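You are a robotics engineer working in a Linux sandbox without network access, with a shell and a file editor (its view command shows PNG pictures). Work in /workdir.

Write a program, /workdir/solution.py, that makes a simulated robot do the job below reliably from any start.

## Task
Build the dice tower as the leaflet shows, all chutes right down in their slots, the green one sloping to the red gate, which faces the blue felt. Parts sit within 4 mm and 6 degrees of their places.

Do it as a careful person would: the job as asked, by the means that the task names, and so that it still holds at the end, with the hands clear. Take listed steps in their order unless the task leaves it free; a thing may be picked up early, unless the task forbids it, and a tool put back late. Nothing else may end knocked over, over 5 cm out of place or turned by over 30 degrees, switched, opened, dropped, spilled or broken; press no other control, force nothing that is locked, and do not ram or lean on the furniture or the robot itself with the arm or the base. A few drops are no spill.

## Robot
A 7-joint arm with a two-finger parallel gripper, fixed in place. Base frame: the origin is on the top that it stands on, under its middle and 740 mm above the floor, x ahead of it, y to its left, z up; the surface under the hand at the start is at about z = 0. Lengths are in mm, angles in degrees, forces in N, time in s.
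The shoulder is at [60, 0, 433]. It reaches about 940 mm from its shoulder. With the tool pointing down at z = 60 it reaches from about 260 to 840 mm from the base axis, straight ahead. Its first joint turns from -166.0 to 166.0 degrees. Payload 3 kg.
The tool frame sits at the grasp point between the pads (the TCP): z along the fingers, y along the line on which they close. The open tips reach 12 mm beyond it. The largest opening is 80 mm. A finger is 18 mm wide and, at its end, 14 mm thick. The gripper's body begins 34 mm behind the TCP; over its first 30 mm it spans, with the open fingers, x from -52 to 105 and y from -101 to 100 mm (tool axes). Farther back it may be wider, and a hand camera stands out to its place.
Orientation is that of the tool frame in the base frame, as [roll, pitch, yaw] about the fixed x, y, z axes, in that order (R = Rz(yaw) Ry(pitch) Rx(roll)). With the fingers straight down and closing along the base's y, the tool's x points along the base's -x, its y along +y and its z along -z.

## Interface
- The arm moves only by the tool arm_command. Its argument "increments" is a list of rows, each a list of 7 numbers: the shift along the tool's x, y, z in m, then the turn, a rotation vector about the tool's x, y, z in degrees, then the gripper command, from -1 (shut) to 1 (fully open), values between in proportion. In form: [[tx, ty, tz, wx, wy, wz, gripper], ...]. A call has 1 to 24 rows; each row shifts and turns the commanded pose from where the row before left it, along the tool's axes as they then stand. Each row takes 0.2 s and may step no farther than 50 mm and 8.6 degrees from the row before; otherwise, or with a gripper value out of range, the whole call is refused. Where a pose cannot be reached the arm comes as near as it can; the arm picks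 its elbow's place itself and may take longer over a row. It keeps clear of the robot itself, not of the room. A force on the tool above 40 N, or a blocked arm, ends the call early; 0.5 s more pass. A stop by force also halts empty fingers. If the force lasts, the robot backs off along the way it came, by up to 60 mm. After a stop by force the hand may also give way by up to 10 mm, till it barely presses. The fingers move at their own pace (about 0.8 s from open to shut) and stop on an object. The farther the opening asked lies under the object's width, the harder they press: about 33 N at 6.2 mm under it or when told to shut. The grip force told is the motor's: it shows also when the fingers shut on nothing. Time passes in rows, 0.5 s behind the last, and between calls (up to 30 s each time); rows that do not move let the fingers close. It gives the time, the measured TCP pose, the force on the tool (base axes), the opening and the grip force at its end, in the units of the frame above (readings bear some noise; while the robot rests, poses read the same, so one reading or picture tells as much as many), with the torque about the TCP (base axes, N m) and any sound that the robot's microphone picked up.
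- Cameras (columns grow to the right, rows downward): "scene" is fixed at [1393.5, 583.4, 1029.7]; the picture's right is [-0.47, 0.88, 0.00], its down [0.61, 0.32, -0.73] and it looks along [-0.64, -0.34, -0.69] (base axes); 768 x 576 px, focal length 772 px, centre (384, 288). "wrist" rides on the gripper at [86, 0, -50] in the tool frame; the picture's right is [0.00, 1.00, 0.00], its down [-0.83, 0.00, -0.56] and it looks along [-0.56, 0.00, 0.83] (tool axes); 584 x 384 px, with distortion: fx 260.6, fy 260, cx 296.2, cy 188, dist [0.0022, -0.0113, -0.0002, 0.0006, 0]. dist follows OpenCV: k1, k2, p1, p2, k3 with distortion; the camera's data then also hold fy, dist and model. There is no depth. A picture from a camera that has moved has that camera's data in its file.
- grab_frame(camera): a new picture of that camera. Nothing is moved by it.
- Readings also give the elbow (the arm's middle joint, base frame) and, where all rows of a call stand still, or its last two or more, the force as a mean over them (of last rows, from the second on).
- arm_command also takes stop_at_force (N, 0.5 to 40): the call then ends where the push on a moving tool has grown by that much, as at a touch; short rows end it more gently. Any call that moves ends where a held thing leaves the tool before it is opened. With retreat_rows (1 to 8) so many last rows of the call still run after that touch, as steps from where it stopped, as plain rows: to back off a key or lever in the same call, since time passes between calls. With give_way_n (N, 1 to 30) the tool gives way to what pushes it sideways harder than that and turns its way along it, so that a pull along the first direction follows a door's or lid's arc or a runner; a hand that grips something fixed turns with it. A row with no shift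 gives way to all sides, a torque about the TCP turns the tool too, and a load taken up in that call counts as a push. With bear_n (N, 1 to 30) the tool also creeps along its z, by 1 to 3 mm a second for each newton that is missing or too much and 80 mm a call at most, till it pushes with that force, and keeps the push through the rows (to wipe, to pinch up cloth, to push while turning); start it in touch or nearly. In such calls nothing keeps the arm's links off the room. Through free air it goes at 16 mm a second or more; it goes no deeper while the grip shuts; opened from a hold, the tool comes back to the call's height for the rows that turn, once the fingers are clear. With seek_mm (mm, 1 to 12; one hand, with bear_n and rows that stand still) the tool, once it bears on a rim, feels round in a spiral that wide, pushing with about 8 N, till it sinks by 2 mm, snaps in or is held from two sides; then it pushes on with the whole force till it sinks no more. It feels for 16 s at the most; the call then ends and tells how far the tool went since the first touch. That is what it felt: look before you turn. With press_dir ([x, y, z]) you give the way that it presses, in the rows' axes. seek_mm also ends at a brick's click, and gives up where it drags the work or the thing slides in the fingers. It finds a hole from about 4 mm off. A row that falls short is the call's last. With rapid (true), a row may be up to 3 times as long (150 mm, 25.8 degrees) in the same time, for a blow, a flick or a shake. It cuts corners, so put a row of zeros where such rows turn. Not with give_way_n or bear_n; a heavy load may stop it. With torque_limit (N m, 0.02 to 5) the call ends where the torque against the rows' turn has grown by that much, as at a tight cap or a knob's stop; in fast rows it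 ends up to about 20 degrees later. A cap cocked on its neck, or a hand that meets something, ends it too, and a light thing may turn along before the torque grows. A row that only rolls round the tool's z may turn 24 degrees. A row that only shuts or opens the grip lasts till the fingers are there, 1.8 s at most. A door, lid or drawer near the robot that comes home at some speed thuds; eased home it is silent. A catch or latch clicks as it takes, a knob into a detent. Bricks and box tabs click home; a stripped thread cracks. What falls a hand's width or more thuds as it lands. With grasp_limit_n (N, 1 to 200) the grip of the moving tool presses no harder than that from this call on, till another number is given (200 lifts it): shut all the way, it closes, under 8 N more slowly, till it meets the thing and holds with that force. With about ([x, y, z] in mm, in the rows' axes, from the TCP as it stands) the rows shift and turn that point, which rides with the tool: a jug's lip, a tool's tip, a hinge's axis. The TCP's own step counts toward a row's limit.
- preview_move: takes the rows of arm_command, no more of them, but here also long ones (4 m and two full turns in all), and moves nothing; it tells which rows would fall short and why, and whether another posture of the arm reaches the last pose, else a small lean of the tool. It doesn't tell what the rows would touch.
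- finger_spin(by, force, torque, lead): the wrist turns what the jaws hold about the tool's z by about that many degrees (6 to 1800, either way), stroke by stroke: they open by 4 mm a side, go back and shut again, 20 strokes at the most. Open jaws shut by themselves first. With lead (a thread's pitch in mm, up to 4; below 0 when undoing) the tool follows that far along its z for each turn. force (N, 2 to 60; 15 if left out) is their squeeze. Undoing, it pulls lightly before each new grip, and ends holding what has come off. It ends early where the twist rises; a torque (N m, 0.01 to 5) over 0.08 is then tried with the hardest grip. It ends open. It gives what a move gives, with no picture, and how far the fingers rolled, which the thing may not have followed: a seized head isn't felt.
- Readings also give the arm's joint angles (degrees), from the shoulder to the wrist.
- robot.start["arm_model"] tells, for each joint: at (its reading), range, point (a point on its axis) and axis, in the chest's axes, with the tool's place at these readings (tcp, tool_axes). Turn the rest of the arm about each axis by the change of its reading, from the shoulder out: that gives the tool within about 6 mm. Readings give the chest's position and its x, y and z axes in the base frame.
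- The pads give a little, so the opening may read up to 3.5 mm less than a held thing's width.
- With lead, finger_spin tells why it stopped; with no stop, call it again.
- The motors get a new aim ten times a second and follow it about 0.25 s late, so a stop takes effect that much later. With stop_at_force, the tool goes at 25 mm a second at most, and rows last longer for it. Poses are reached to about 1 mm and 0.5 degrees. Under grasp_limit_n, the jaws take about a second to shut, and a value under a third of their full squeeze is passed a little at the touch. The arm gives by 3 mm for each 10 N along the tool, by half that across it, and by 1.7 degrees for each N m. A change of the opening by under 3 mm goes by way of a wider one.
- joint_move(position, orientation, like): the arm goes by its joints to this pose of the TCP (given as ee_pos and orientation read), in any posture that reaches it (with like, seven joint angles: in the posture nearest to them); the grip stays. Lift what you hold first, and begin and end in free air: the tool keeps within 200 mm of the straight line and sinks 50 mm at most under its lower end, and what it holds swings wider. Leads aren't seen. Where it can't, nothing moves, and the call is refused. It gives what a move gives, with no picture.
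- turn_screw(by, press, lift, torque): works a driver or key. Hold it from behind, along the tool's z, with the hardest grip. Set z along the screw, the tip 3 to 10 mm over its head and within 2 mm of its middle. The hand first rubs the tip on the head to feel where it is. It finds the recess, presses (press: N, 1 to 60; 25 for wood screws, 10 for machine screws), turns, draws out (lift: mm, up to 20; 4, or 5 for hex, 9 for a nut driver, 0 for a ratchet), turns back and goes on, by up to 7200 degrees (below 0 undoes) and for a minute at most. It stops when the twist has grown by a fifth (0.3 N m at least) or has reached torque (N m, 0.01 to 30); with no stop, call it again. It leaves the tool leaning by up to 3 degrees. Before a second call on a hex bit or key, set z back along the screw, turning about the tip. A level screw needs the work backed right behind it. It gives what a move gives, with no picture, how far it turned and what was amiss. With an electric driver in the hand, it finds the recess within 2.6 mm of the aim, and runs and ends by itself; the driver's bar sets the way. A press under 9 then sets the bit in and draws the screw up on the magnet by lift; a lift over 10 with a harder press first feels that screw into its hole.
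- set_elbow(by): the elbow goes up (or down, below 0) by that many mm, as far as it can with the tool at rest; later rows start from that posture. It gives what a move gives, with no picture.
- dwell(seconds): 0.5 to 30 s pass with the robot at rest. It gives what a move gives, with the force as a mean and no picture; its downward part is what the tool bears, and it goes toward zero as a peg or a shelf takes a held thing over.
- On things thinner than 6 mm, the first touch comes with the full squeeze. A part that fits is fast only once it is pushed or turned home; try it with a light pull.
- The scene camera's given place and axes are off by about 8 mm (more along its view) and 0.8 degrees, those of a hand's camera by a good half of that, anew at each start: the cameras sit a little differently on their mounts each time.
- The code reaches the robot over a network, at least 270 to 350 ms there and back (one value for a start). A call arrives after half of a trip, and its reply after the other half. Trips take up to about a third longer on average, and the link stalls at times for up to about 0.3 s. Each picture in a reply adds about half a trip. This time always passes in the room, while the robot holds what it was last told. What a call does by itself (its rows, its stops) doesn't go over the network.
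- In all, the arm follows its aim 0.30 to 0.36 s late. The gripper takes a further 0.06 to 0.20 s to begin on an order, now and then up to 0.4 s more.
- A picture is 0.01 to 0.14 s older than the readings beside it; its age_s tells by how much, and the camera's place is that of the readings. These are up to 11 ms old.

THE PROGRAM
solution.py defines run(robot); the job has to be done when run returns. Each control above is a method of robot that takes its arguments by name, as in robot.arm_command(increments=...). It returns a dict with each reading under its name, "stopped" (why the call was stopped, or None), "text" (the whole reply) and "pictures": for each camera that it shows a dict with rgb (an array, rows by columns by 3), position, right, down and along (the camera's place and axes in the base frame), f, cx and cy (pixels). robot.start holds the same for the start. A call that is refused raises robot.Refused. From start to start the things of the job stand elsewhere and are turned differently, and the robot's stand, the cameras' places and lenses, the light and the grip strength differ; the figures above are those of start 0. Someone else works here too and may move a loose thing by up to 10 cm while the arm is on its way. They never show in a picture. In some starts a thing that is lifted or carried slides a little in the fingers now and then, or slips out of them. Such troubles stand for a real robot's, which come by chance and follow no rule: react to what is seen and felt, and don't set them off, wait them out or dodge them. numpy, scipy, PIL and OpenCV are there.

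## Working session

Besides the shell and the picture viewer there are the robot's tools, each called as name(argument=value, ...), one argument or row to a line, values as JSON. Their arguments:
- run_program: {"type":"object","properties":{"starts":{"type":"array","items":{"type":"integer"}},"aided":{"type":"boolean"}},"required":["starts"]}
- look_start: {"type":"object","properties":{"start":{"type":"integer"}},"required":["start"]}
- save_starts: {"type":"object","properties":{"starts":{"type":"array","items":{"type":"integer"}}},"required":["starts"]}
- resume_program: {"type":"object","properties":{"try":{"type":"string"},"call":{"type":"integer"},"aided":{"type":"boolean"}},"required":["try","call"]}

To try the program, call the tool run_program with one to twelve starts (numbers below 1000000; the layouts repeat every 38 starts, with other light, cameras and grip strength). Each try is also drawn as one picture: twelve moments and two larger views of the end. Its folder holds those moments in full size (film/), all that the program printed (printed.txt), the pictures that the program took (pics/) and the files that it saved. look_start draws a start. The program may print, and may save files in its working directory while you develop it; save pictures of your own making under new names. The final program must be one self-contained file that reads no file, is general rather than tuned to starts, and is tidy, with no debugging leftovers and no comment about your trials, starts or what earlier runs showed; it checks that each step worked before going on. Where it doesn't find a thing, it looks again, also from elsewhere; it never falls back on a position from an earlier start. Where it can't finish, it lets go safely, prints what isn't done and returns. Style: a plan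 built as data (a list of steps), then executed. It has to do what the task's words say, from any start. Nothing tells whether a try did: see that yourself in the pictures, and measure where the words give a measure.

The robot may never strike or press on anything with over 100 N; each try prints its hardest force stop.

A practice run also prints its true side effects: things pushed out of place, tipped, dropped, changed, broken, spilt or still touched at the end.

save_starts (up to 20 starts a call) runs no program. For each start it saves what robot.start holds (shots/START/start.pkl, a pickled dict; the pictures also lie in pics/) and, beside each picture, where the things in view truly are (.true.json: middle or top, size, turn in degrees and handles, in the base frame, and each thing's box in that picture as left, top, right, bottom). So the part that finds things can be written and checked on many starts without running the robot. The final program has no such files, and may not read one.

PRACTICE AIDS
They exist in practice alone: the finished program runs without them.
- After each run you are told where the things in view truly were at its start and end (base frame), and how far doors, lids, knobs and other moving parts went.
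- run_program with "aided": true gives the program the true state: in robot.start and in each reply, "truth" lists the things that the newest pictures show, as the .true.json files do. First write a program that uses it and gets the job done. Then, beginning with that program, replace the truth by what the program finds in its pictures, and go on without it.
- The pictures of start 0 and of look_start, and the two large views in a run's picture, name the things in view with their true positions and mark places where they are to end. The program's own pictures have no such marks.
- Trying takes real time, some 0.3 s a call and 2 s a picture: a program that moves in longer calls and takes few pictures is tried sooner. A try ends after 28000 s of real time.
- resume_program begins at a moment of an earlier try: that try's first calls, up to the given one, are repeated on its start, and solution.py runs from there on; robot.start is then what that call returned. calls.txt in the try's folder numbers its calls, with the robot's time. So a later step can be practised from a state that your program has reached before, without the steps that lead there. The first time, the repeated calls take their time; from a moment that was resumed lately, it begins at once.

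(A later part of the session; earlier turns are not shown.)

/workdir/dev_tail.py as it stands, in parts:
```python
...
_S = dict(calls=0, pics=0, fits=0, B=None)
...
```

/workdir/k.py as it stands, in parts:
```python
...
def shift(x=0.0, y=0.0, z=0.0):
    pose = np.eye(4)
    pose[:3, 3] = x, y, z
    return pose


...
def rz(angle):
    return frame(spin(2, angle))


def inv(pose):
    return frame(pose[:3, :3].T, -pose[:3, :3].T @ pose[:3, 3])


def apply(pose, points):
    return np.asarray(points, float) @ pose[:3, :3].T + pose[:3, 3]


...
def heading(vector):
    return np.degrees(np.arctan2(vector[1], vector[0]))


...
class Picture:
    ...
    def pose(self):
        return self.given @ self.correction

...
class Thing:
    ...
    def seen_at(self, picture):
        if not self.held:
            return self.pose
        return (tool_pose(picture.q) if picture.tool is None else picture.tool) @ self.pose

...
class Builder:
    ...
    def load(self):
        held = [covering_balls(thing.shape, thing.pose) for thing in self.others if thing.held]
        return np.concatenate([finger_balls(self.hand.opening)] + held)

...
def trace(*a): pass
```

```bash
cd /workdir && cat dev.py dev_tail.py show.py util.py; ls runs
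```

```text
"""dev.py [last step] [run folder, step to resume]"""
import sys,glob,base64,pickle
src=''.join(open(f).read() for f in sorted(glob.glob('/workdir/src/[a-z]_*.py')))
open('/workdir/k.py','w').write(src+'\ndef trace(*a): pass\n')
last=int(sys.argv[1]) if len(sys.argv)>1 else 99
tail=open('/workdir/dev_tail.py').read()+f'\n_LAST={last}\n'
if len(sys.argv)>3:
    d=glob.glob(f'/workdir/runs/{sys.argv[2]}*')[0]; raw=open(f'{d}/ck{sys.argv[3]}.pkl','rb').read()
    tail+=f'_RESUME=pickle.loads(base64.b64decode({base64.b64encode(raw)!r}))\n'
    print('resume',d,'call',pickle.loads(raw)['calls'])
else: tail+='_RESUME=None\n'
open('/workdir/solution.py','w').write(src+tail)
compile(src+tail,'s','exec')


# ======== dev wrapper ========
import pickle, base64, os, sys, time as _time, traceback
np.set_printoptions(precision=2, suppress=True, linewidth=250)
_S = dict(calls=0, pics=0, fits=0, B=None)
def _fmt(a):
    if isinstance(a, (float, np.floating)): return f"{a:.2f}"
    if isinstance(a, (list, tuple)): return "[" + " ".join(_fmt(x) for x in a) + "]"
    return str(a)
def trace(*a):
    with open("trace.txt", "a") as f: f.write(f"[{_S['calls']}] " + " ".join(_fmt(x) for x in a) + "\n")
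class _Count:
    def __init__(s, r): s._r = r; s.start = r.start; s.Refused = r.Refused
    def __getattr__(s, n):
        f = getattr(s._r, n)
        def g(**k):
            _S['calls'] += 1
            r = f(**k)
            if r.get('stopped'): trace('STOP', n, r['stopped'][:110])
            for key in r:
                if 'sound' in key or 'micro' in key or 'heard' in key: trace('SOUND', key, r[key])
            return r
        return g
_pic0 = Builder.picture
def _pic(self, camera="wrist", data=None):
    d = data or self.hand.robot.grab_frame(camera=camera)["pictures"][camera]
    p = _pic0(self, camera, d); p.n = _S['pics'] = _S['pics'] + 1
    trace('pic', p.n, camera)
    pickle.dump(dict(data={k: v for k, v in d.items() if k != 'rgb'}, png=cv2.imencode('.png', np.asarray(d['rgb']))[1], camera=camera, q=self.hand.q, opening=self.hand.opening, corr=self.correction[camera].copy(), white=p.white,
                     things={n: (t.pose, t.held) for n, t in self.things.items()}, pose=self.hand.pose), open(f"p{p.n:03d}.pkl", "wb"))
    return p
Builder.picture = _pic
_fit0 = fit
def fit(pictures, thing, others, doubt, pivot=(0, 0, 0), **k):
    before = thing.pose
    r = _fit0(pictures, thing, others, doubt, pivot, **k)
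    _S['fits'] += 1
    trace('  fit', _S['fits'], thing.name, 'held' if thing.held else '', 'pics', [getattr(p, 'n', 0) for p in pictures], f"q {r.quality:.2f} n {r.count}", r.moved, r.spread)
    with open("fits.pkl", "ab") as f:
        pickle.dump(dict(id=_S['fits'], name=thing.name, held=thing.held, before=before, after=thing.pose, pics=[getattr(p, 'n', 0) for p in pictures], corr=pictures[0].correction.copy(), doubt=doubt, pivot=pivot, others=[(o.name, o.pose, o.held) for o in others if o is not thing]), f)
    return r
def _state(B):
    d = {k: v for k, v in B.__dict__.items() if k not in ('hand', 'things', 'scene_pictures')}
    return dict(d=d, things={n: {k: v for k, v in t.__dict__.items() if k != 'shape'} for n, t in B.things.items()}, aim=B.hand.aim, jaws=B.hand.jaws, calls=_S['calls'], pics=_S['pics'], fits=_S['fits'])
def _wrap(i, step):
    def action(B, *a):
        if _RESUME is not None and i < _RESUME['step']: return
        if _RESUME is not None and not _S.get('loaded'):
            _S['loaded'] = True
            B.__dict__.update(_RESUME['d'])
            for n, v in _RESUME['things'].items(): B.things[n].__dict__.update(v)
            B.hand.aim, B.hand.jaws = _RESUME['aim'], _RESUME['jaws']
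            _S.update(calls=_RESUME['calls'], pics=_RESUME['pics'], fits=_RESUME['fits'])
        if i > _LAST: return
        if not os.path.exists(f"ck{i}.pkl"):
            B.hand.rest()
            pickle.dump(dict(_state(B), step=i), open(f"ck{i}.pkl", "wb"))
        trace('==== step', i, step.title, 't', B.hand.reply['time'], 'cpu', _time.process_time())
        try: return step.action(B, *a)
        except Exception as e:
            trace('TROUBLE', repr(e) if isinstance(e, Trouble) else traceback.format_exc()); raise
    return step._replace(action=action)
PLAN = [_wrap(i, s) for i, s in enumerate(PLAN)]
_run0 = run
def run(robot): _run0(_Count(robot))
"""show.py run f12 p7 ... : overlays of fits / plain pictures"""
import sys,glob,pickle
from k import *
def rundir(r): return glob.glob(f'/workdir/runs/{r}*')[0]
def getpic(d,n,corr=None):
    x=pickle.load(open(f'{d}/p{n:03d}.pkl','rb')); data=dict(x['data'],rgb=cv2.imdecode(x['png'],1))
    p=Picture(data,x['corr'] if corr is None else corr,x['q'],x['opening'],x['camera']=='wrist',x['white']); p.x=x; p.n=n; return p
def getfits(d):
    out={}
    with open(f'{d}/fits.pkl','rb') as f:
        while True:
            try: x=pickle.load(f); out[x['id']]=x
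            except EOFError: return out
def mk(name,pose,held):
    t=Thing(name,SHAPES[name],pose); t.held=held; return t
def draw(p,things=(),others=(),S=1.6,gamma=.75):
    im=cv2.resize((255*(p.rgb[:,:,::-1]/255)**gamma).astype(np.uint8),None,fx=S,fy=S,interpolation=cv2.INTER_CUBIC)
    for t in things:
        e=find_edges(p,t,list(others),np.zeros(3),3)
        if e is None: continue
        miss,w=nearest_steps(e,np.zeros(len(e.pixels)),.8)
        for u,m,ww in zip(e.pixels,miss,w):
            cv2.circle(im,tuple(np.round(((u+.5)*S-.5)*8).astype(int).tolist()),7,(0,255,0) if ww>.25 else (255,0,255),-1,cv2.LINE_AA,3)
    if p.tool is not None: im=im[::-1,::-1].copy()
    else: im=cv2.resize(im,(int(584*S),int(384*S)))
    cv2.putText(im,str(p.n),(5,25),0,.8,(0,255,255),2)
    return im
def tile(ims,name='v/a.jpg',cols=None):
    cols=cols or (1 if len(ims)==1 else 2 if len(ims)<=4 else 3)
    ims=ims+[np.zeros_like(ims[0])]*(-len(ims)%cols)
    cv2.imwrite('/workdir/'+name,np.vstack([np.hstack(ims[i:i+cols]) for i in range(0,len(ims),cols)]))
if __name__=='__main__':
    d=rundir(sys.argv[1]); ims=[]; S=1.4 if len(sys.argv)<=6 else 1.0
    for a in sys.argv[2:]:
        if a[0]=='f':
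            F=getfits(d); fs=[F[int(i)] for i in a[1:].split(',')]; f=fs[0]
            ims.append(draw(getpic(d,f['pics'][-1],f['corr']),[mk(g['name'],g['after'],g['held']) for g in fs],[mk(*o) for o in f['others'] if o[0] not in [g['name'] for g in fs]],S))
        else: ims.append(draw(getpic(d,int(a[1:])),S=S))
    tile(ims)
import numpy as np, cv2, json, glob, pickle
from lib0 import *
def load(f):
    j=json.load(open(f.replace('.png','.json'))); j['rgb']=cv2.imread(f)[:,:,::-1].copy(); return j
def camRT(j,he=np.zeros(6)):
    R=np.array([j['right'],j['down'],j['along']]).T; R=Rot.from_matrix(R).as_matrix(); p=np.array(j['position'],float)
    return R@Rot.from_rotvec(he[3:],degrees=True).as_matrix(), p+R@he[:3]
def proj(j,P,he=np.zeros(6)):
    R,p=camRT(j,he); q=(P-p)@R; x=q[...,0]/q[...,2]; y=q[...,1]/q[...,2]
    k=j.get('dist',[0]*5); r2=x*x+y*y; f=1+k[0]*r2+k[1]*r2*r2+k[4]*r2**3
    xd=x*f+2*k[2]*x*y+k[3]*(r2+2*x*x); yd=y*f+k[2]*(r2+2*y*y)+2*k[3]*x*y
    return np.stack([j['f']*xd+j['cx'],j.get('fy',j['f'])*yd+j['cy']],-1)
def rect(j,o,eu,ev,ur,vr,s=6,he=np.zeros(6),grid=10,gain=1.6):
    u=np.arange(ur[0],ur[1],1/s); v=np.arange(vr[1],vr[0],-1/s)
    P=np.array(o)+u[None,:,None]*np.array(eu)+v[:,None,None]*np.array(ev)
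    uv=proj(j,P,he).astype(np.float32)
    im=cv2.remap(j['rgb'],uv[...,0],uv[...,1],cv2.INTER_CUBIC)[:,:,::-1]
    im=np.clip(im*float(gain),0,255).astype(np.uint8).copy()
    if grid:
        for a in range(int(np.ceil(ur[0]/grid))*grid,ur[1],grid):
            x=int(round((a-ur[0])*s)); cv2.putText(im,str(a),(x-8,12),0,.4,(0,255,255),1)
            for b in range(int(np.ceil(vr[0]/grid))*grid,vr[1],grid):
                y=int(round((vr[1]-b)*s)); cv2.circle(im,(x,y),1,(0,255,255),-1); cv2.putText(im,str(b),(0,y+4),0,.4,(0,255,255),1)
    return im
002_start1
004_start24
005_start24
006_start24
007_start13
008_start24
```

View /workdir/start0/pics/000_scene.png

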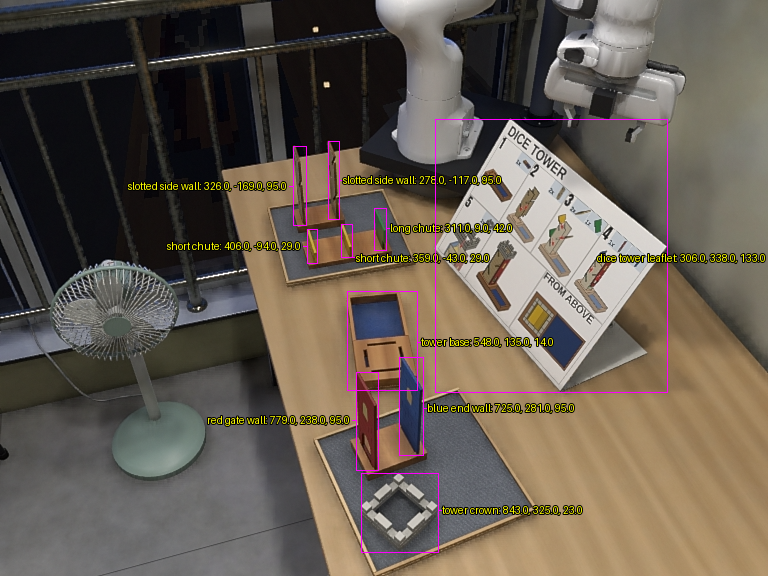

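```bash
cd /workdir && ls runs/008_start24 | head -80; cat runs/008_start24/trace.txt | tail -90; cat shots/24/pics/*scene.true.json | head -80
```

```text
calls.txt
ck0.pkl
ck1.pkl
ck2.pkl
ck3.pkl
ck4.pkl
film
film.png
fits.pkl
p001.pkl
p002.pkl
p003.pkl
p004.pkl
p005.pkl
p006.pkl
p007.pkl
p008.pkl
p009.pkl
p010.pkl
p011.pkl
p012.pkl
p013.pkl
p014.pkl
p015.pkl
p016.pkl
p017.pkl
p018.pkl
p019.pkl
p020.pkl
p021.pkl
p022.pkl
p023.pkl
p024.pkl
p025.pkl
p026.pkl
p027.pkl
p028.pkl
p029.pkl
p030.pkl
p031.pkl
p032.pkl
p033.pkl
p034.pkl
p035.pkl
p036.pkl
pics
printed.txt
solution.py
trace.txt
[39]   fit 13 first side wall  pics [11] q 0.78 n 247 [-1.01  1.47 -0.03 -0.03 -0.01  2.44] [0.17 0.24 0.09 0.11 0.08 0.25]
[39]   fit 14 first side wall  pics [11] q 0.57 n 249 [ 0.81 -1.77 -0.02  0.02  0.01  2.22] [0.25 0.38 0.1  0.13 0.08 0.32]
[39] grip first side wall [  0.   0. 164.   0.  -0. 180.] [0.67 1.00] [ 71.87  56.29 -88.4  156.32  76.4   58.82  47.  ]
[43] pic 12 wrist
[43]   fit 15 first side wall  pics [12] q 0.71 n 148 [-0.04 -0.28  0.   -0.01 -0.   -1.43] [0.32 0.23 0.1  0.07 0.09 0.28]
[43]   fit 16 first side wall  pics [11 12] q 0.69 n 395 [-0.08 -0.38  0.02  0.09 -0.01 -0.74] [0.16 0.16 0.08 0.06 0.07 0.19]
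[49] closed 4.50 29.90 [ 0.1 -0.1  0.4]
[50] pic 13 wrist
[50] in hand [-0.1   0.22 -0.68 -0.03  0.17 -0.43]
[50]   fit 17 first side wall held pics [13] q 0.70 n 121 [-0.56  0.15 -2.13  0.2  -0.   -0.33] [1.24 0.13 1.56 0.09 0.45 0.15]
[52] lifted None 4.50 [ 0.2 -0.8 -0.3]
[53] pic 14 wrist
[53]   fit 18 first side wall held pics [14] q 0.82 n 121 [ 0.83  0.2  -0.19 -0.04  0.34 -0.2 ] [1.03 0.12 1.29 0.08 0.42 0.14]
[57] pic 15 wrist
[57]   fit 19 base  pics [15] q 0.80 n 153 [-0.33  0.43  0.   -0.   -0.   -0.14] [0.15 0.13 0.   0.   0.   0.17]
[57]   fit 20 first side wall held pics [15] q 0.78 n 126 [ 0.57  0.12 -1.36  0.21  1.86 -0.05] [1.28 0.14 1.77 0.09 0.83 0.15]
[59] pic 16 wrist
[59]   fit 21 base  pics [16] q 0.81 n 153 [-0.05  0.06  0.   -0.   -0.    0.47] [0.14 0.12 0.   0.   0.   0.15]
[59]   fit 22 first side wall held pics [16] q 0.80 n 130 [ 1.38  0.05 -2.14  0.28  4.04  0.05] [1.16 0.13 1.55 0.08 0.58 0.14]
[59] above [-0.24 -0.11 -0.  ] [  0.17  -0.02 -24.09]
[62] down None [ 0.2   0.31  0.69  0.2  -0.07 -0.39] [ 0.6 -0.6  3.9] [0.04 0.02 0.05]
[63] pic 17 wrist
[66] pic 18 wrist
[66]   fit 23 base  pics [18] q 0.81 n 152 [ 0.2   0.08  0.   -0.    0.   -0.03] [0.15 0.12 0.   0.   0.   0.16]
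[66]   fit 24 first side wall  pics [18] q 0.74 n 177 [ 0.   -0.17 -0.    0.01 -0.03 -0.39] [0.26 0.14 0.29 0.06 0.13 0.14]
[67] ==== step 3 stand the second side wall t 146.30 cpu 36.71
[70] pic 19 wrist
[70]   fit 25 second side wall  pics [19] q 0.48 n 222 [ 0.31  0.85 -0.02  0.05 -0.    0.93] [0.18 0.37 0.09 0.15 0.08 0.76]
[70]   fit 26 second side wall  pics [19] q 0.74 n 220 [-0.3  -0.33 -0.01  0.01 -0.01  2.1 ] [0.17 0.32 0.09 0.14 0.08 0.62]
[70] grip second side wall [  0.     0.   160.   -61.56   0.   169.14] [0.61 1.00] [ 73.78 -52.92 -90.02 157.62 -77.85  95.95  -5.  ]
[74] pic 20 wrist
[74]   fit 27 second side wall  pics [20] q 0.61 n 42 [-0.19  0.06  0.   -0.01 -0.01 -0.55] [0.34 0.46 0.1  0.15 0.09 0.37]
[74]   fit 28 second side wall  pics [19 20] q 0.71 n 327 [ 0.05 -0.28  0.02 -0.16 -0.   -0.43] [0.16 0.22 0.08 0.08 0.07 0.26]
[80] closed 4.50 30.30 [-0.4  0.  -0.3]
[81] pic 21 wrist
[81] in hand [ 0.72  0.42  1.45  0.17 -0.25 -0.18]
[81]   fit 29 second side wall held pics [21] q 0.92 n 44 [-0.89 -0.18  3.06 -0.22 -0.69 -0.1 ] [0.56 0.17 2.54 0.1  0.39 0.24]
[83] lifted None 4.50 [-0.4  0.6 -0.3]
[84] pic 22 wrist
[84]   fit 30 second side wall held pics [22] q 0.90 n 39 [-0.68 -0.14  2.99 -0.22  0.01 -0.08] [0.5  0.18 2.78 0.1  0.37 0.26]
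[88] pic 23 wrist
[88]   fit 31 base  pics [23] q 0.67 n 143 [-0.59 -1.09  0.   -0.   -0.   -0.06] [0.2  0.23 0.   0.   0.   0.15]
[88]   fit 32 second side wall held pics [23] q 0.75 n 42 [ 1.88 -0.52 -1.92 -0.27  1.14 -0.05] [0.6  0.16 2.89 0.11 0.39 0.25]
[90] pic 24 wrist
[90]   fit 33 base  pics [24] q 0.68 n 152 [ 0.27  0.   -0.   -0.    0.    0.02] [0.16 0.21 0.   0.   0.   0.14]
[90]   fit 34 second side wall held pics [24] q 0.83 n 39 [ 0.42 -0.06  2.16 -0.19  0.5  -0.  ] [0.51 0.17 2.67 0.11 0.36 0.25]
[90] above [-0.77 -0.38 -0.  ] [ -0.87   0.07 -23.66]
[93] down None [ 0.17  0.62  0.76 -0.   -0.15 -0.03] [-1.4  1.6  5.1] [ 0.06  0.15 -0.01]
[94] pic 25 wrist
[97] pic 26 wrist
[97]   fit 35 base  pics [26] q 0.68 n 155 [-0.01 -0.37 -0.   -0.    0.    0.22] [0.18 0.21 0.   0.   0.   0.15]
[97]   fit 36 second side wall  pics [26] q 0.67 n 120 [-0.07  0.08  0.01 -0.43 -0.11 -0.54] [0.28 0.2  0.29 0.08 0.14 0.22]
[98] ==== step 4 slide in the green chute t 214.80 cpu 49.17
[103] pic 27 wrist
[103]   fit 37 green chute  pics [27] q 0.61 n 136 [-1.83 -0.28 -0.   -0.03 -0.    0.55] [0.22 0.23 0.1  0.18 0.1  0.21]
[103] grip green chute [ 0.  0. 60.  0. -0.  0.] [0.89 1.00] [   6.01   24.38  -20.79  150.72 -126.54  -10.49   63.  ]
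[107] pic 28 wrist
[107]   fit 38 green chute  pics [28] q 0.78 n 112 [ 0.52  0.88 -0.   -0.02  0.01 -0.28] [0.5  0.2  0.1  0.17 0.1  0.13]
[107]   fit 39 green chute  pics [27 28] q 0.64 n 248 [ 1.35  1.04  0.04  0.03 -0.01 -0.06] [0.17 0.17 0.08 0.15 0.09 0.11]
[112] closed 4.40 30.10 [ 1.2  0.  -0.6]
[113] pic 29 wrist
[113] in hand [ 0.19 -0.37 -0.17 -0.02  0.03 -0.  ]
[113]   fit 40 green chute held pics [29] q 0.67 n 79 [ 0.39 -0.07 -1.37 -0.2   2.65  0.05] [1.   0.13 1.12 0.16 0.6  0.12]
[115] lifted None 4.40 [-0.3  0.2 -0.2]
[116] pic 30 wrist
[116]   fit 41 green chute held pics [30] q 0.74 n 73 [ 0.95 -0.09  1.01 -0.02 -1.62  0.13] [1.14 0.14 1.45 0.15 0.68 0.15]
[116] slide 1.00 [-56.17  68.03  56.62  90.79 -18.43  74.85 -29.  ]
[121] pic 31 wrist
[121]   fit 42 green chute held pics [31] q 0.73 n 76 [ 0.94 -0.15  0.35  0.   -1.85  0.06] [1.18 0.14 1.66 0.16 0.68 0.17]
[121]   fit 43 first side wall  pics [31] q 0.78 n 216 [ 0.4   1.49 -0.03 -0.04 -0.04 -0.58] [0.24 0.18 0.09 0.08 0.09 0.13]
[121]   fit 44 second side wall  pics [31] q 0.77 n 229 [ 0.02  1.09 -0.09  0.13 -0.04 -0.78] [0.28 0.29 0.08 0.13 0.09 0.21]
[121] at 125.89 [ 0.35 -0.12 -0.44 -0.2   0.12 -0.05] [0.6 0.1 0.6] None [[ 0.41 32.12 -0.03 -0.02 -0.07 -0.97] [ -0.04 -29.63  -0.09  -0.3   -0.16  -1.32]]
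[124] pic 32 wrist
[124]   fit 45 green chute held pics [32] q 0.85 n 73 [-0.04 -0.06  1.71  0.04 -2.14 -0.02] [0.99 0.13 1.29 0.14 0.62 0.14]
[124]   fit 46 first side wall  pics [32] q 0.77 n 241 [ 0.39 -0.39 -0.16 -0.   -0.01 -0.16] [0.19 0.16 0.05 0.07 0.09 0.11]
[124]   fit 47 second side wall  pics [32] q 0.73 n 235 [ 0.22 -0.23 -0.05  0.05  0.01 -0.56] [0.25 0.32 0.07 0.14 0.09 0.21]
[124] at 80.89 [ 0.05  0.32  0.48 -0.18  0.12 -0.04] [-0.4 -0.1 -0.2] None [[ 0.8  31.72 -0.2  -0.03 -0.08 -1.13] [  0.18 -29.86  -0.13  -0.24  -0.16  -1.88]]
[128] pic 33 wrist
[128]   fit 48 green chute held pics [33] q 0.78 n 74 [-0.11  0.    1.66  0.07 -2.04 -0.15] [1.04 0.13 1.36 0.14 0.66 0.15]
[128]   fit 49 first side wall  pics [33] q 0.80 n 183 [ 1.07 -0.45  0.01 -0.03  0.06  0.17] [0.19 0.18 0.09 0.09 0.09 0.13]
[128]   fit 50 second side wall  pics [33] q 0.70 n 65 [ 0.42  0.21 -0.02  0.24 -0.02 -0.36] [0.22 0.48 0.1  0.26 0.1  0.41]
[128] at 38 [-0.37  0.37 -0.5  -0.17  0.11 -0.05] [ 0.5 -0.7  0.2] None [[ 1.86 31.25 -0.18 -0.06 -0.02 -0.96] [  0.6  -29.66  -0.15  -0.01  -0.18  -2.23]]
[132] pic 34 wrist
[132]   fit 51 green chute held pics [34] q 0.71 n 73 [ 0.21 -0.12  1.29 -0.01 -1.83  0.14] [0.95 0.14 1.35 0.17 0.78 0.14]
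[132]   fit 52 first side wall  pics [34] q 0.64 n 114 [-0.53 -0.83 -0.   -0.03  0.02 -0.18] [0.16 0.23 0.08 0.12 0.09 0.22]
[132]   fit 53 second side wall  pics [34] q 0.53 n 18 [-0.14 -0.05 -0.   -0.07  0.01 -0.01] [0.19 0.59 0.1  0.32 0.09 0.49]
[132] at 0.50 [-0.6   0.18  0.67 -0.19  0.09 -0.06] [0.8 0.5 0. ] None [[ 1.31 30.43 -0.19 -0.09  0.   -1.15] [  0.46 -29.71  -0.15  -0.08  -0.17  -2.24]]
[134] pic 35 wrist
[136] pic 36 wrist
[136]   fit 54 green chute  pics [36] q 0.72 n 109 [ 0.27 -0.1  -1.02 -0.63  0.41  0.05] [0.63 0.42 0.73 0.37 0.51 0.18]
{"time_s": 0.0, "things": [{"name": "tower base", "centre": [564.0, 113.0, 14.0], "size": [210.0, 100.0, 28.0], "yaw": 120.0, "tilt": 0, "foot_top_z": [0.0, 28.0], "box": [348, 259, 448, 397]}, {"name": "long chute", "centre": [336.0, -7.0, 42.0], "size": [74.0, 5.0, 68.0], "yaw": 50.0, "tilt": 0, "foot_top_z": [8.0, 76.0], "box": [229, 258, 278, 273]}, {"name": "short chute", "centre": [390.0, -52.0, 29.0], "size": [74.0, 5.0, 41.0], "yaw": 50.0, "tilt": 0, "foot_top_z": [8.0, 49.0], "box": [229, 304, 278, 312]}, {"name": "short chute", "centre": [443.0, -97.0, 29.0], "size": [74.0, 5.0, 41.0], "yaw": 50.0, "tilt": 0, "foot_top_z": [8.0, 49.0], "box": [226, 346, 276, 353]}, {"name": "slotted side wall", "centre": [372.0, -182.0, 95.0], "size": [56.0, 5.0, 174.0], "yaw": 50.0, "tilt": 0, "foot_top_z": [8.0, 183.0], "box": [132, 324, 202, 353]}, {"name": "slotted side wall", "centre": [319.0, -136.0, 95.0], "size": [56.0, 5.0, 174.0], "yaw": -130.0, "tilt": 0, "foot_top_z": [8.0, 183.0], "box": [138, 277, 205, 311]}, {"name": "blue end wall", "centre": [726.0, 327.0, 95.0], "size": [66.0, 5.0, 174.0], "yaw": 43.0, "tilt": 0, "foot_top_z": [8.0, 183.0], "box": [541, 281, 613, 319]}, {"name": "red gate wall", "centre": [774.0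, 276.0, 95.0], "size": [66.0, 5.0, 174.0], "yaw": 43.0, "tilt": 0, "foot_top_z": [8.0, 183.0], "box": [540, 328, 613, 360]}, {"name": "tower crown", "centre": [824.0, 373.0, 23.0], "size": [78.0, 78.0, 30.0], "yaw": 73.0, "tilt": 0, "foot_top_z": [8.0, 38.0], "box": [591, 310, 659, 375]}, {"name": "dice tower leaflet", "centre": [307.0, 333.0, 133.0], "size": [420.0, 193.0, 265.0], "yaw": 54.0, "tilt": 0, "foot_top_z": [0.0, 265.0], "box": [257, 18, 538, 206]}]}
```

```bash
cd /workdir && python3 dev.py 8 008 4 && sed -n '95,102p' runs/008_start24/calls.txt | cut -c1-200
```

```text
resume /workdir/runs/008_start24 call 98
95 209.8 s arm_command
96 212.3 s arm_command
97 212.6 s grab_frame
98 214.8 s dwell
99 217.6 s joint_move
100 219.8 s joint_move
101 222.5 s joint_move
102 223.9 s dwell
```

resume_program(
  try="008_start24",
  call=98,
)

```text
start 24: the program crashed; ended at 327 s after 61 calls; force stops 0; side effects: none; picture: runs/009_start24/film.png
truly, at the start (base frame, mm): tower base middle [564.0, 113.0, 14.0], turned 120.0 degrees; long chute middle [336.0, -7.0, 42.0], turned 50.0 degrees; short chute middle [390.0, -52.0, 29.0], turned 50.0 degrees; short chute middle [443.0, -97.0, 29.0], turned 50.0 degrees; slotted side wall middle [372.0, -182.0, 95.0], turned 50.0 degrees; slotted side wall middle [319.0, -136.0, 95.0], turned -130.0 degrees; blue end wall middle [726.0, 327.0, 95.0], turned 43.0 degrees; red gate wall middle [774.0, 276.0, 95.0], turned 43.0 degrees; tower crown middle [824.0, 373.0, 23.0], turned 73.0 degrees; dice tower leaflet middle [307.0, 333.0, 133.0], turned 54.0 degrees
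truly, at the end (base frame, mm): tower base middle [564.0, 113.0, 14.0], turned 120.0 degrees; long chute middle [593.0, 65.0, 58.0], turned 30.0 degrees; short chute middle [437.0, 210.0, 3.0], turned 17.0 degrees; short chute middle [444.0, -96.0, 29.0], turned 51.0 degrees; slotted side wall middle [565.0, 50.0, 96.0], turned 120.0 degrees; slotted side wall middle [619.0, 82.0, 96.0], turned 120.0 degrees; blue end wall middle [726.0, 327.0, 95.0], turned 43.0 degrees; red gate wall middle [774.0, 276.0, 95.0], turned 43.0 degrees; tower crown middle [824.0, 373.0, 23.0], turned 73.0 degrees; dice tower leaflet middle [307.0, 333.0, 133.0], turned 54.0 degrees; tower wall tray middle [770.0, 361.0, 13.0], turned 43.0 degrees
Traceback (most recent call last):
  File "solution.py", line 1378, in run
    def run(robot): _run0(_Count(robot))
                    ~~~~~^^^^^^^^^^^^^^^
  File "solution.py", line 1312, in run
    step.action(builder, *step.arguments)
    ~~~~~~~~~~~^^^^^^^^^^^^^^^^^^^^^^^^^^
  File "solution.py", line 1372, in action
    try: return step.action(B, *a)
                ~~~~~~~~~~~^^^^^^^
  File "solution.py", line 1268, in slide_chute
    self.go(q)
    ~~~~~~~^^^
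  File "solution.py", line 978, in go
    self.hand.hop(posture)
    ~~~~~~~~~~~~~^^^^^^^^^
  File "solution.py", line 884, in hop
    raise Trouble(f"the arm was stopped ({self.reply['stopped']})")
<run_path>.Trouble: the arm was stopped (the held thing left the tool; the commanded pose is now the measured one)
```

```bash
cd /workdir && tail -32 runs/009_start24/trace.txt; tail -15 runs/009_start24/calls.txt
```

```text
[130] pic 33 wrist
[130]   fit 48 green chute held pics [33] q 0.74 n 62 [ 4.37  0.18 -2.85 -0.12 -0.35 -0.37] [1.   0.11 1.18 0.13 0.58 0.16]
[130]   fit 49 first side wall  pics [33] q 0.80 n 178 [ 0.96 -0.77 -0.01 -0.02  0.06  0.06] [0.18 0.17 0.09 0.09 0.09 0.12]
[130]   fit 50 second side wall  pics [33] q 0.75 n 69 [ 0.04  0.29 -0.03 -0.54  0.02  0.07] [0.21 0.45 0.08 0.22 0.09 0.4 ]
[130] at 38 [ 0.51 -0.32 -0.62 -0.18  0.11  0.19] [ 0.4 -0.7 -0.3] None [[ 1.59 30.95 -0.14 -0.08 -0.02 -1.11] [  0.57 -29.57  -0.33  -0.71  -0.11  -1.86]]
[131] STOP arm_command stopped in row 7: the force on the tool changed by as much as was asked; the commanded pose now lies on the ro
[133] pic 34 wrist
[133]   fit 51 green chute held pics [34] q 0.70 n 60 [ 4.21  0.28 -5.27  0.01  2.92 -0.19] [0.81 0.17 0.82 0.15 0.51 0.25]
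[133]   fit 52 first side wall  pics [34] q 0.84 n 169 [-0.52  0.35 -0.03  0.09 -0.07  0.31] [0.18 0.18 0.09 0.1  0.09 0.13]
[133]   fit 53 second side wall  pics [34] q 0.72 n 51 [-0.04 -0.53  0.01  0.79 -0.03 -0.29] [0.21 0.48 0.1  0.28 0.1  0.43]
[133] at 0.50 [-0.2  -0.37 31.83 -0.17  0.21  0.17] [-1.1 -1.7  0.1] None [[ 1.08 31.32 -0.17  0.   -0.09 -0.8 ] [  0.51 -30.1   -0.31   0.08  -0.16  -2.16]]
[135] pic 35 wrist
[137] pic 36 wrist
[137]   fit 54 green chute  pics [36] q 0.53 n 114 [ 0.08  0.67 -0.62 -0.64  0.16  0.59] [0.58 0.39 0.94 0.33 0.7  0.25]
[139] ==== step 5 slide in the middle chute t 284.40 cpu 9.58
[143] pic 37 wrist
[143]   fit 55 first yellow chute  pics [37] q 0.62 n 123 [-1.86 -0.05  0.02  0.02 -0.01  0.51] [0.19 0.19 0.1  0.19 0.1  0.23]
[143] grip first yellow chute [  0.   0.  33.   0.  -0. 180.] [0.67 1.00] [ -92.26   55.56   57.57  152.19 -100.33   45.03 -177.  ]
[147] pic 38 wrist
[147]   fit 56 first yellow chute  pics [38] q 0.78 n 78 [ 0.31  1.3  -0.    0.03  0.01  0.04] [0.52 0.13 0.1  0.18 0.1  0.13]
[147]   fit 57 first yellow chute  pics [37 38] q 0.55 n 203 [ 1.57  1.23 -0.07  0.02  0.02 -0.06] [0.15 0.12 0.09 0.17 0.1  0.11]
[152] closed 4.90 30.90 [-0.4  0.   0. ]
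[153] pic 39 wrist
[153] in hand [-0.43 -0.15  0.24  0.08  0.18  0.04]
[153]   fit 58 first yellow chute held pics [39] q 0.82 n 54 [ 0.5   0.34 -1.84  0.18 -1.56  0.03] [0.93 0.13 1.13 0.21 0.69 0.14]
[155] lifted None 4.90 [-1.2 -0.5  0.8]
[156] pic 40 wrist
[156]   fit 59 first yellow chute held pics [40] q 0.89 n 48 [1.28 0.18 1.46 0.06 1.97 0.13] [0.93 0.14 1.28 0.21 0.71 0.18]
[156] slide 1.00 [-85.15 -50.26 116.57 137.37  -2.33  22.81  11.  ]
[158] SOUND heard thud
[159] STOP joint_move the held thing left the tool; the commanded pose is now the measured one
[159] TROUBLE Trouble('the arm was stopped (the held thing left the tool; the commanded pose is now the measured one)')
145 299.6 s joint_move
146 301.6 s arm_command
147 301.9 s grab_frame
148 304.4 s arm_command
149 306.5 s arm_command
150 308.1 s arm_command
151 310.3 s arm_command
152 311.7 s dwell
153 312.1 s grab_frame
154 314.5 s arm_command
155 316.2 s arm_command
156 316.5 s grab_frame
157 322.3 s joint_move
158 325.9 s joint_move
159 326.9 s joint_move
```

View /workdir/runs/009_start24/film.png

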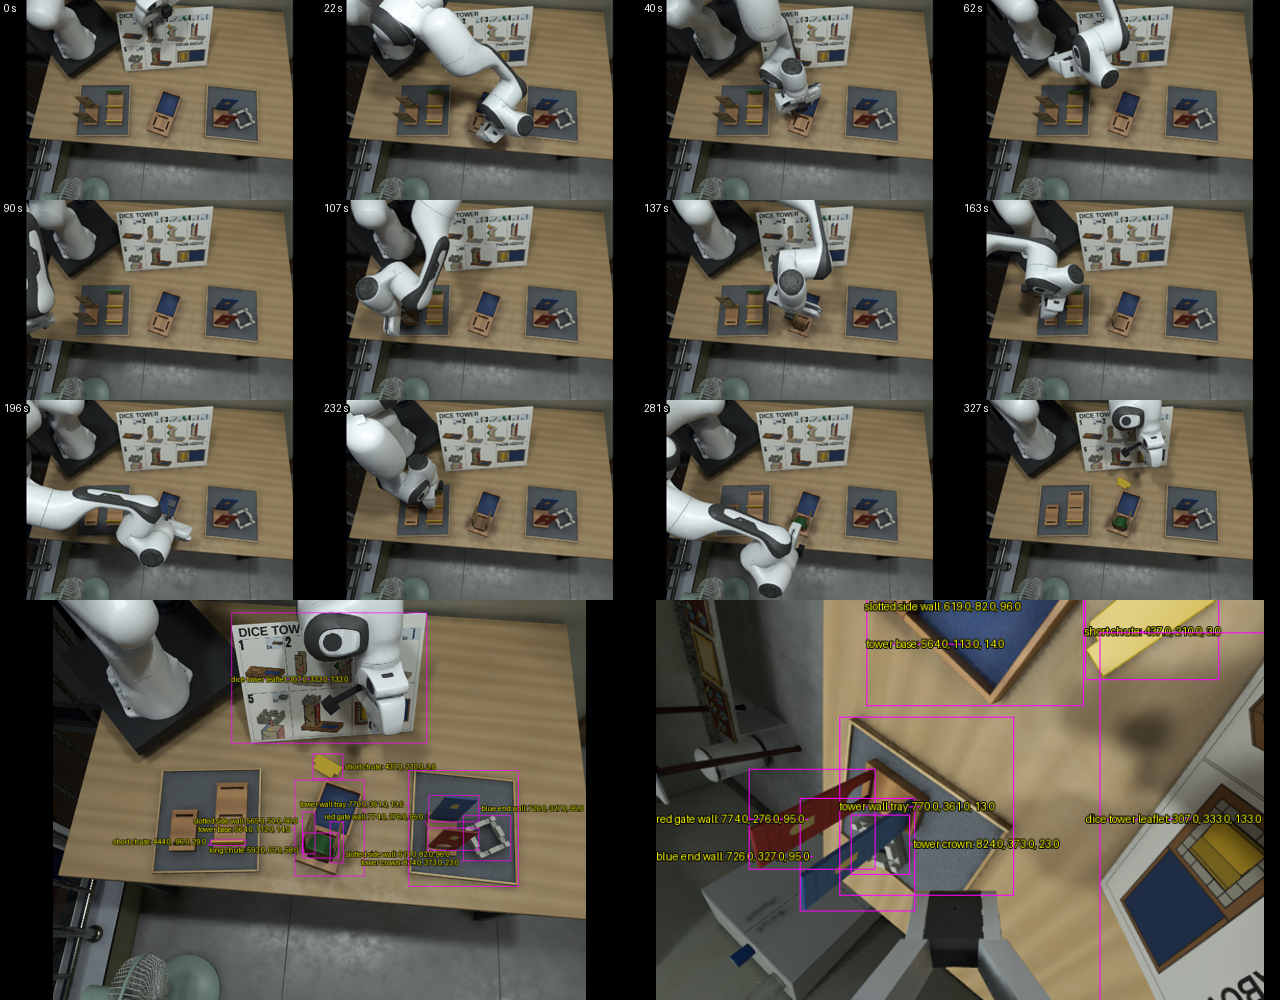

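```bash
cd /workdir && head -40 runs/009_start24/trace.txt; cat runs/009_start24/printed.txt | head; python3 show.py 009 f41 f42 f45 f48 f51 f54
```

```text
[99] ==== step 4 slide in the green chute t 208.10 cpu 1.38
[104] pic 27 wrist
[104]   fit 37 green chute  pics [27] q 0.62 n 136 [-1.93 -0.15 -0.01 -0.01  0.    0.54] [0.19 0.23 0.1  0.18 0.1  0.2 ]
[104] grip green chute [ 0.  0. 60.  0. -0.  0.] [0.89 1.00] [   6.01   24.38  -20.8   150.72 -126.54  -10.51   63.  ]
[108] pic 28 wrist
[108]   fit 38 green chute  pics [28] q 0.80 n 112 [ 0.49  0.74 -0.   -0.04  0.01 -0.17] [0.54 0.2  0.1  0.17 0.1  0.12]
[108]   fit 39 green chute  pics [27 28] q 0.64 n 248 [ 1.07  0.83  0.05 -0.01 -0.   -0.07] [0.17 0.17 0.08 0.15 0.09 0.1 ]
[114] closed 4.30 30.30 [ 1.3 -1.   0.6]
[115] pic 29 wrist
[115] in hand [ 0.52 -0.65 -0.55  0.12  0.06 -0.06]
[115]   fit 40 green chute held pics [29] q 0.66 n 78 [ 1.34 -0.15 -3.88 -0.29 -1.48 -0.  ] [1.19 0.15 1.67 0.17 0.79 0.15]
[117] lifted None 4.30 [-0.7 -0.8  0.3]
[118] pic 30 wrist
[118]   fit 41 green chute held pics [30] q 0.73 n 75 [ 0.82 -0.06  1.24 -0.03 -2.09  0.09] [1.06 0.14 1.47 0.15 0.7  0.14]
[118] slide 1.00 [-56.12  68.04  56.59  90.79 -18.4   74.78 -29.  ]
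[123] pic 31 wrist
[123]   fit 42 green chute held pics [31] q 0.74 n 75 [ 1.16 -0.13 -0.17 -0.02 -2.51  0.07] [1.13 0.14 1.74 0.15 0.63 0.16]
[123]   fit 43 first side wall  pics [31] q 0.78 n 216 [ 0.17  1.44 -0.03 -0.02 -0.04 -0.58] [0.25 0.18 0.09 0.08 0.09 0.13]
[123]   fit 44 second side wall  pics [31] q 0.77 n 229 [ 0.08  1.2  -0.1   0.16 -0.04 -0.95] [0.29 0.29 0.08 0.13 0.09 0.21]
[123] at 125.89 [-0.05 -0.27 -0.1  -0.19  0.13  0.18] [-0.1  0.5 -0.4] None [[ 0.18 32.07 -0.03 -0.   -0.07 -0.98] [  0.02 -29.53  -0.09  -0.27  -0.16  -1.49]]
[126] pic 32 wrist
[126]   fit 45 green chute held pics [32] q 0.86 n 73 [ 0.13 -0.06  2.18  0.07 -2.09 -0.03] [0.9  0.13 1.19 0.14 0.59 0.14]
[126]   fit 46 first side wall  pics [32] q 0.77 n 241 [ 0.47 -0.32 -0.1  -0.06 -0.01 -0.19] [0.18 0.15 0.05 0.07 0.09 0.11]
[126]   fit 47 second side wall  pics [32] q 0.77 n 235 [ 0.5  -0.31 -0.21  0.09  0.02 -0.44] [0.25 0.32 0.07 0.13 0.09 0.21]
[126] at 80.89 [-0.12 -0.02  0.16 -0.18  0.12  0.19] [ 0.8  0.2 -0.6] None [[ 0.65 31.75 -0.14 -0.06 -0.08 -1.17] [  0.51 -29.86  -0.3   -0.17  -0.14  -1.93]]
[130] pic 33 wrist
[130]   fit 48 green chute held pics [33] q 0.74 n 62 [ 4.37  0.18 -2.85 -0.12 -0.35 -0.37] [1.   0.11 1.18 0.13 0.58 0.16]
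[130]   fit 49 first side wall  pics [33] q 0.80 n 178 [ 0.96 -0.77 -0.01 -0.02  0.06  0.06] [0.18 0.17 0.09 0.09 0.09 0.12]
[130]   fit 50 second side wall  pics [33] q 0.75 n 69 [ 0.04  0.29 -0.03 -0.54  0.02  0.07] [0.21 0.45 0.08 0.22 0.09 0.4 ]
[130] at 38 [ 0.51 -0.32 -0.62 -0.18  0.11  0.19] [ 0.4 -0.7 -0.3] None [[ 1.59 30.95 -0.14 -0.08 -0.02 -1.11] [  0.57 -29.57  -0.33  -0.71  -0.11  -1.86]]
[131] STOP arm_command stopped in row 7: the force on the tool changed by as much as was asked; the commanded pose now lies on the ro
[133] pic 34 wrist
[133]   fit 51 green chute held pics [34] q 0.70 n 60 [ 4.21  0.28 -5.27  0.01  2.92 -0.19] [0.81 0.17 0.82 0.15 0.51 0.25]
[133]   fit 52 first side wall  pics [34] q 0.84 n 169 [-0.52  0.35 -0.03  0.09 -0.07  0.31] [0.18 0.18 0.09 0.1  0.09 0.13]
[133]   fit 53 second side wall  pics [34] q 0.72 n 51 [-0.04 -0.53  0.01  0.79 -0.03 -0.29] [0.21 0.48 0.1  0.28 0.1  0.43]
[133] at 0.50 [-0.2  -0.37 31.83 -0.17  0.21  0.17] [-1.1 -1.7  0.1] None [[ 1.08 31.32 -0.17  0.   -0.09 -0.8 ] [  0.51 -30.1   -0.31   0.08  -0.16  -2.16]]
[135] pic 35 wrist
[137] pic 36 wrist
[137]   fit 54 green chute  pics [36] q 0.53 n 114 [ 0.08  0.67 -0.62 -0.64  0.16  0.59] [0.58 0.39 0.94 0.33 0.7  0.25]
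[139] ==== step 5 slide in the middle chute t 284.40 cpu 9.58
Traceback (most recent call last):
  File "solution.py", line 1378, in run
    def run(robot): _run0(_Count(robot))
                    ~~~~~^^^^^^^^^^^^^^^
  File "solution.py", line 1312, in run
    step.action(builder, *step.arguments)
```

View /workdir/v/a.jpg

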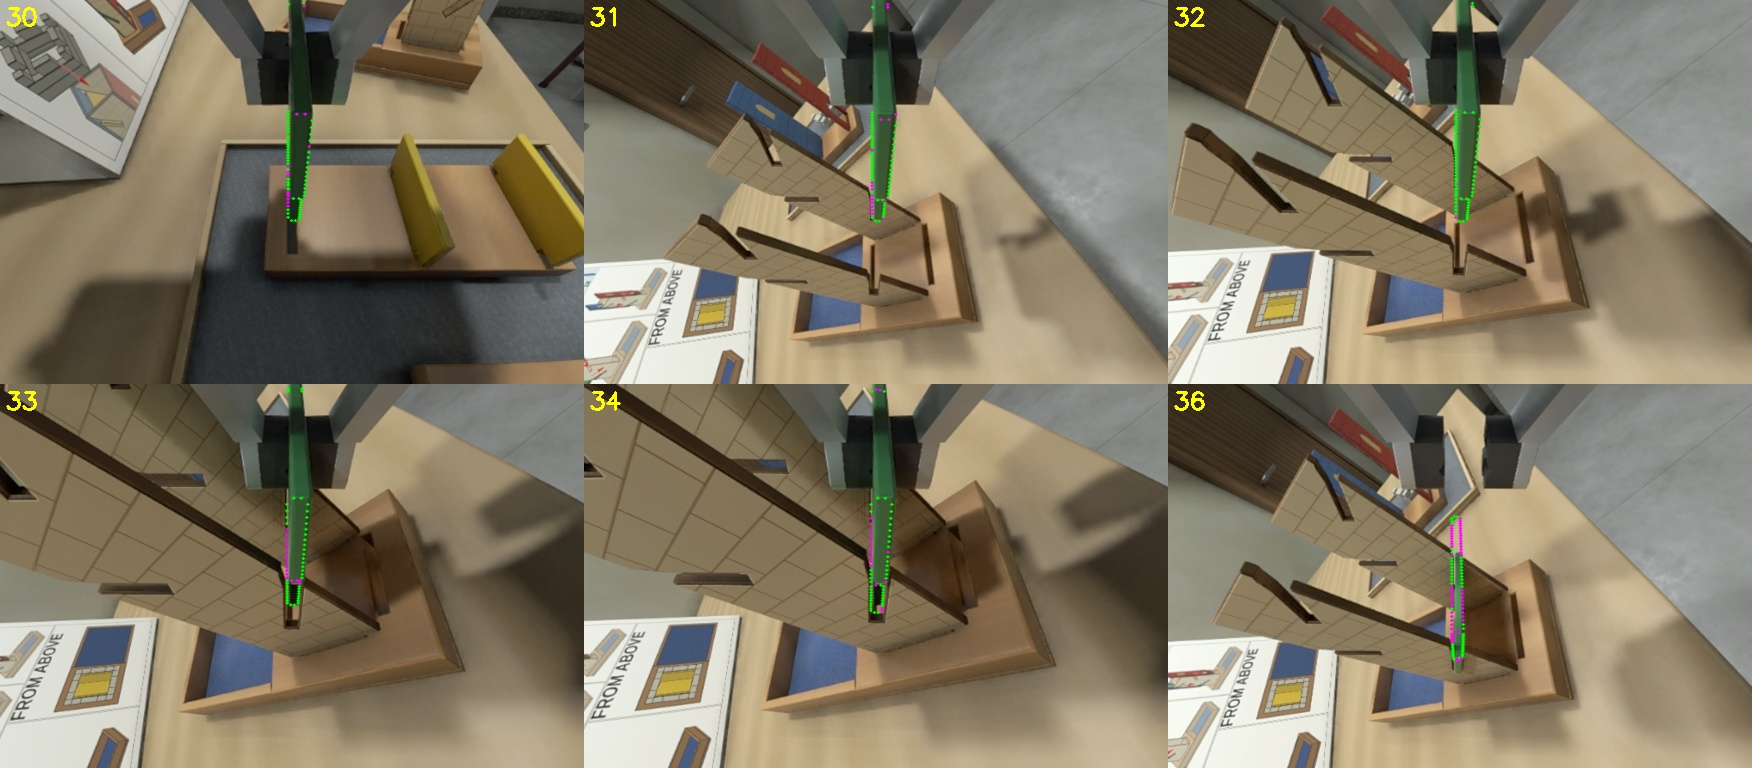

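```bash
cd /workdir && python3 - <<'E'
import re
s=open('dev_tail.py').read()
s=s.replace("""            for key in r:
""","""            if 'truth' in r: _S['truth'] = r['truth']
            if n == 'joint_move': trace('  hop', np.array(r['joint angles']), np.array(r['ee_pos']), r['grip_width'], r['time'])
            for key in r:
""")
s=s.replace("""    trace('pic', p.n, camera)
""","""    trace('pic', p.n, camera)
    T = _S.get('truth')
    if T is not None:
        T = T['things'] if isinstance(T, dict) else T
        for t in self.things.values():
            if t.held and T:
                est = apply(t.seen_at(p), t.shape.middle)
                b = min(T, key=lambda e: np.linalg.norm(np.array(e['centre']) - est))
                trace('  TRUTH held', b['name'], 'err(tool)', (np.array(b['centre']) - est) @ self.hand.pose[:3, :3], 'tilt', b['tilt'], 'est', np.degrees(np.arccos(t.seen_at(p)[2, 2])), 'yaw', b['yaw'], 'est', heading(t.seen_at(p)[:3, 0]))
""")
s=s.replace("pose=self.hand.pose), open","pose=self.hand.pose, truth=T), open")
open('dev_tail.py','w').write(s)
E
python3 dev.py 8 009 5
python3 - <<'E'
import sys; sys.path.insert(0,'/workdir')
import pickle,json
from k import *
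np.set_printoptions(precision=1,suppress=True,linewidth=200)
for s in range(38):
    import glob
    T={}
    for f in glob.glob(f'/workdir/shots/{s}/pics/*.true.json'):
        for t in json.load(open(f))['things']: T[t['name']]=t
    if 'tower crown' not in T or 'red gate wall' not in T: print(s,'missing',list(T)); continue
    r,b,c=T['red gate wall'],T['blue end wall'],T['tower crown']
    d=np.array(b['centre'])-r['centre']; tray=shift(*r['centre'][:2],0)@rz(heading(d)-90)@shift(55,65,0)
    print(s,apply(inv(tray),c['centre']),round((c['yaw']-heading(tray[:3,0]))%90),'r',round(np.hypot(*c['centre'][:2])),'base dist',round(np.linalg.norm(np.array(c['centre'])-T['tower base']['centre'])))
E
```

```text
resume /workdir/runs/009_start24 call 139
0 [ 52.9 -60.9  23. ] 22 r 903 base dist 351
1 [ 66.1 -13.8  23. ] 28 r 379 base dist 366
2 [-340.     6.5   15. ] 48 r 675 base dist 176
3 [60.6 19.1 23. ] 0 r 835 base dist 364
4 [42.6 -6.8 23. ] 74 r 881 base dist 359
5 [-51.7  67.2  23. ] 11 r 769 base dist 348
6 [52.2 38.  23. ] 1 r 367 base dist 357
7 [ 67.2 -12.9  23. ] 10 r 346 base dist 370
8 [ 59.5 -19.6  23. ] 13 r 372 base dist 423
9 [-24.5  74.6  23. ] 14 r 812 base dist 279
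10 [-36.4  76.7  23. ] 13 r 766 base dist 278
11 [-181.1 -134.7   15. ] 4 r 778 base dist 228
12 [ 53.9 -26.8  23. ] 24 r 342 base dist 373
13 [ 59.5 -19.1  23. ] 12 r 377 base dist 352
14 [48.3  9.6 23. ] 21 r 333 base dist 343
15 [ 48.8 -42.3  23. ] 49 r 891 base dist 328
16 [-220.  -126.6   15. ] 7 r 684 base dist 209
17 [66.  34.6 23. ] 20 r 892 base dist 396
18 [-43.1  71.   23. ] 74 r 783 base dist 254
19 [55.6 -7.9 23. ] 26 r 904 base dist 286
20 [-73.   75.5  23. ] 90 r 737 base dist 261
21 [ 43.5 -35.3  23. ] 83 r 373 base dist 390
22 [36.  56.4 23. ] 2 r 873 base dist 384
23 [73.4 18.3 23. ] 89 r 335 base dist 406
24 [ 47.9 -28.6  23. ] 30 r 904 base dist 368
25 [ 64.3 -62.6  23. ] 58 r 386 base dist 483
26 [57.7 70.3 23. ] 32 r 883 base dist 398
27 [ 77.2 -62.4  23. ] 90 r 372 base dist 465
28 [-323.2 -104.4   15. ] 34 r 607 base dist 192
29 [48.5 60.1 23. ] 51 r 869 base dist 410
30 [ 59.6 -20.4  23. ] 12 r 370 base dist 357
31 [ 60.1 -18.9  23. ] 13 r 315 base dist 463
32 [75.1 11.8 23. ] 89 r 894 base dist 368
33 [11.  74.4 23. ] 14 r 895 base dist 413
34 [ 60.4 -20.1  23. ] 12 r 361 base dist 360
35 [35.4  6.7 23. ] 85 r 859 base dist 376
36 [45.  53.4 23. ] 64 r 871 base dist 333
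37 [53.5 10.5 23. ] 84 r 891 base dist 389
```

resume_program(
  try="009_start24",
  call=139,
  aided=true,
)

```text
start 24: the program ran to its end; ended at 557 s after 137 calls; force stops 0; side effects: none; picture: runs/010_start24/film.png
truly, at the start (base frame, mm): tower base middle [564.0, 113.0, 14.0], turned 120.0 degrees; long chute middle [336.0, -7.0, 42.0], turned 50.0 degrees; short chute middle [390.0, -52.0, 29.0], turned 50.0 degrees; short chute middle [443.0, -97.0, 29.0], turned 50.0 degrees; slotted side wall middle [372.0, -182.0, 95.0], turned 50.0 degrees; slotted side wall middle [319.0, -136.0, 95.0], turned -130.0 degrees; blue end wall middle [726.0, 327.0, 95.0], turned 43.0 degrees; red gate wall middle [774.0, 276.0, 95.0], turned 43.0 degrees; tower crown middle [824.0, 373.0, 23.0], turned 73.0 degrees; dice tower leaflet middle [307.0, 333.0, 133.0], turned 54.0 degrees
truly, at the end (base frame, mm): tower base middle [564.0, 113.0, 14.0], turned 120.0 degrees; long chute middle [592.0, 65.0, 58.0], turned 30.0 degrees; short chute middle [588.0, 76.0, 114.0], turned -150.0 degrees; short chute middle [597.0, 57.0, 155.0], turned 30.0 degrees; slotted side wall middle [565.0, 50.0, 96.0], turned 120.0 degrees; slotted side wall middle [619.0, 82.0, 96.0], turned 120.0 degrees; blue end wall middle [607.0, 39.0, 96.0], turned -150.0 degrees; red gate wall middle [576.0, 93.0, 96.0], turned -150.0 degrees; tower crown middle [821.0, 375.0, 23.0], turned 74.0 degrees; tower chute tray middle [359.0, -97.0, 13.0], turned 51.0 degrees; tower wall tray middle [767.0, 363.0, 13.0], turned 44.0 degrees; dice tower leaflet middle [307.0, 333.0, 133.0], turned 54.0 degrees
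```

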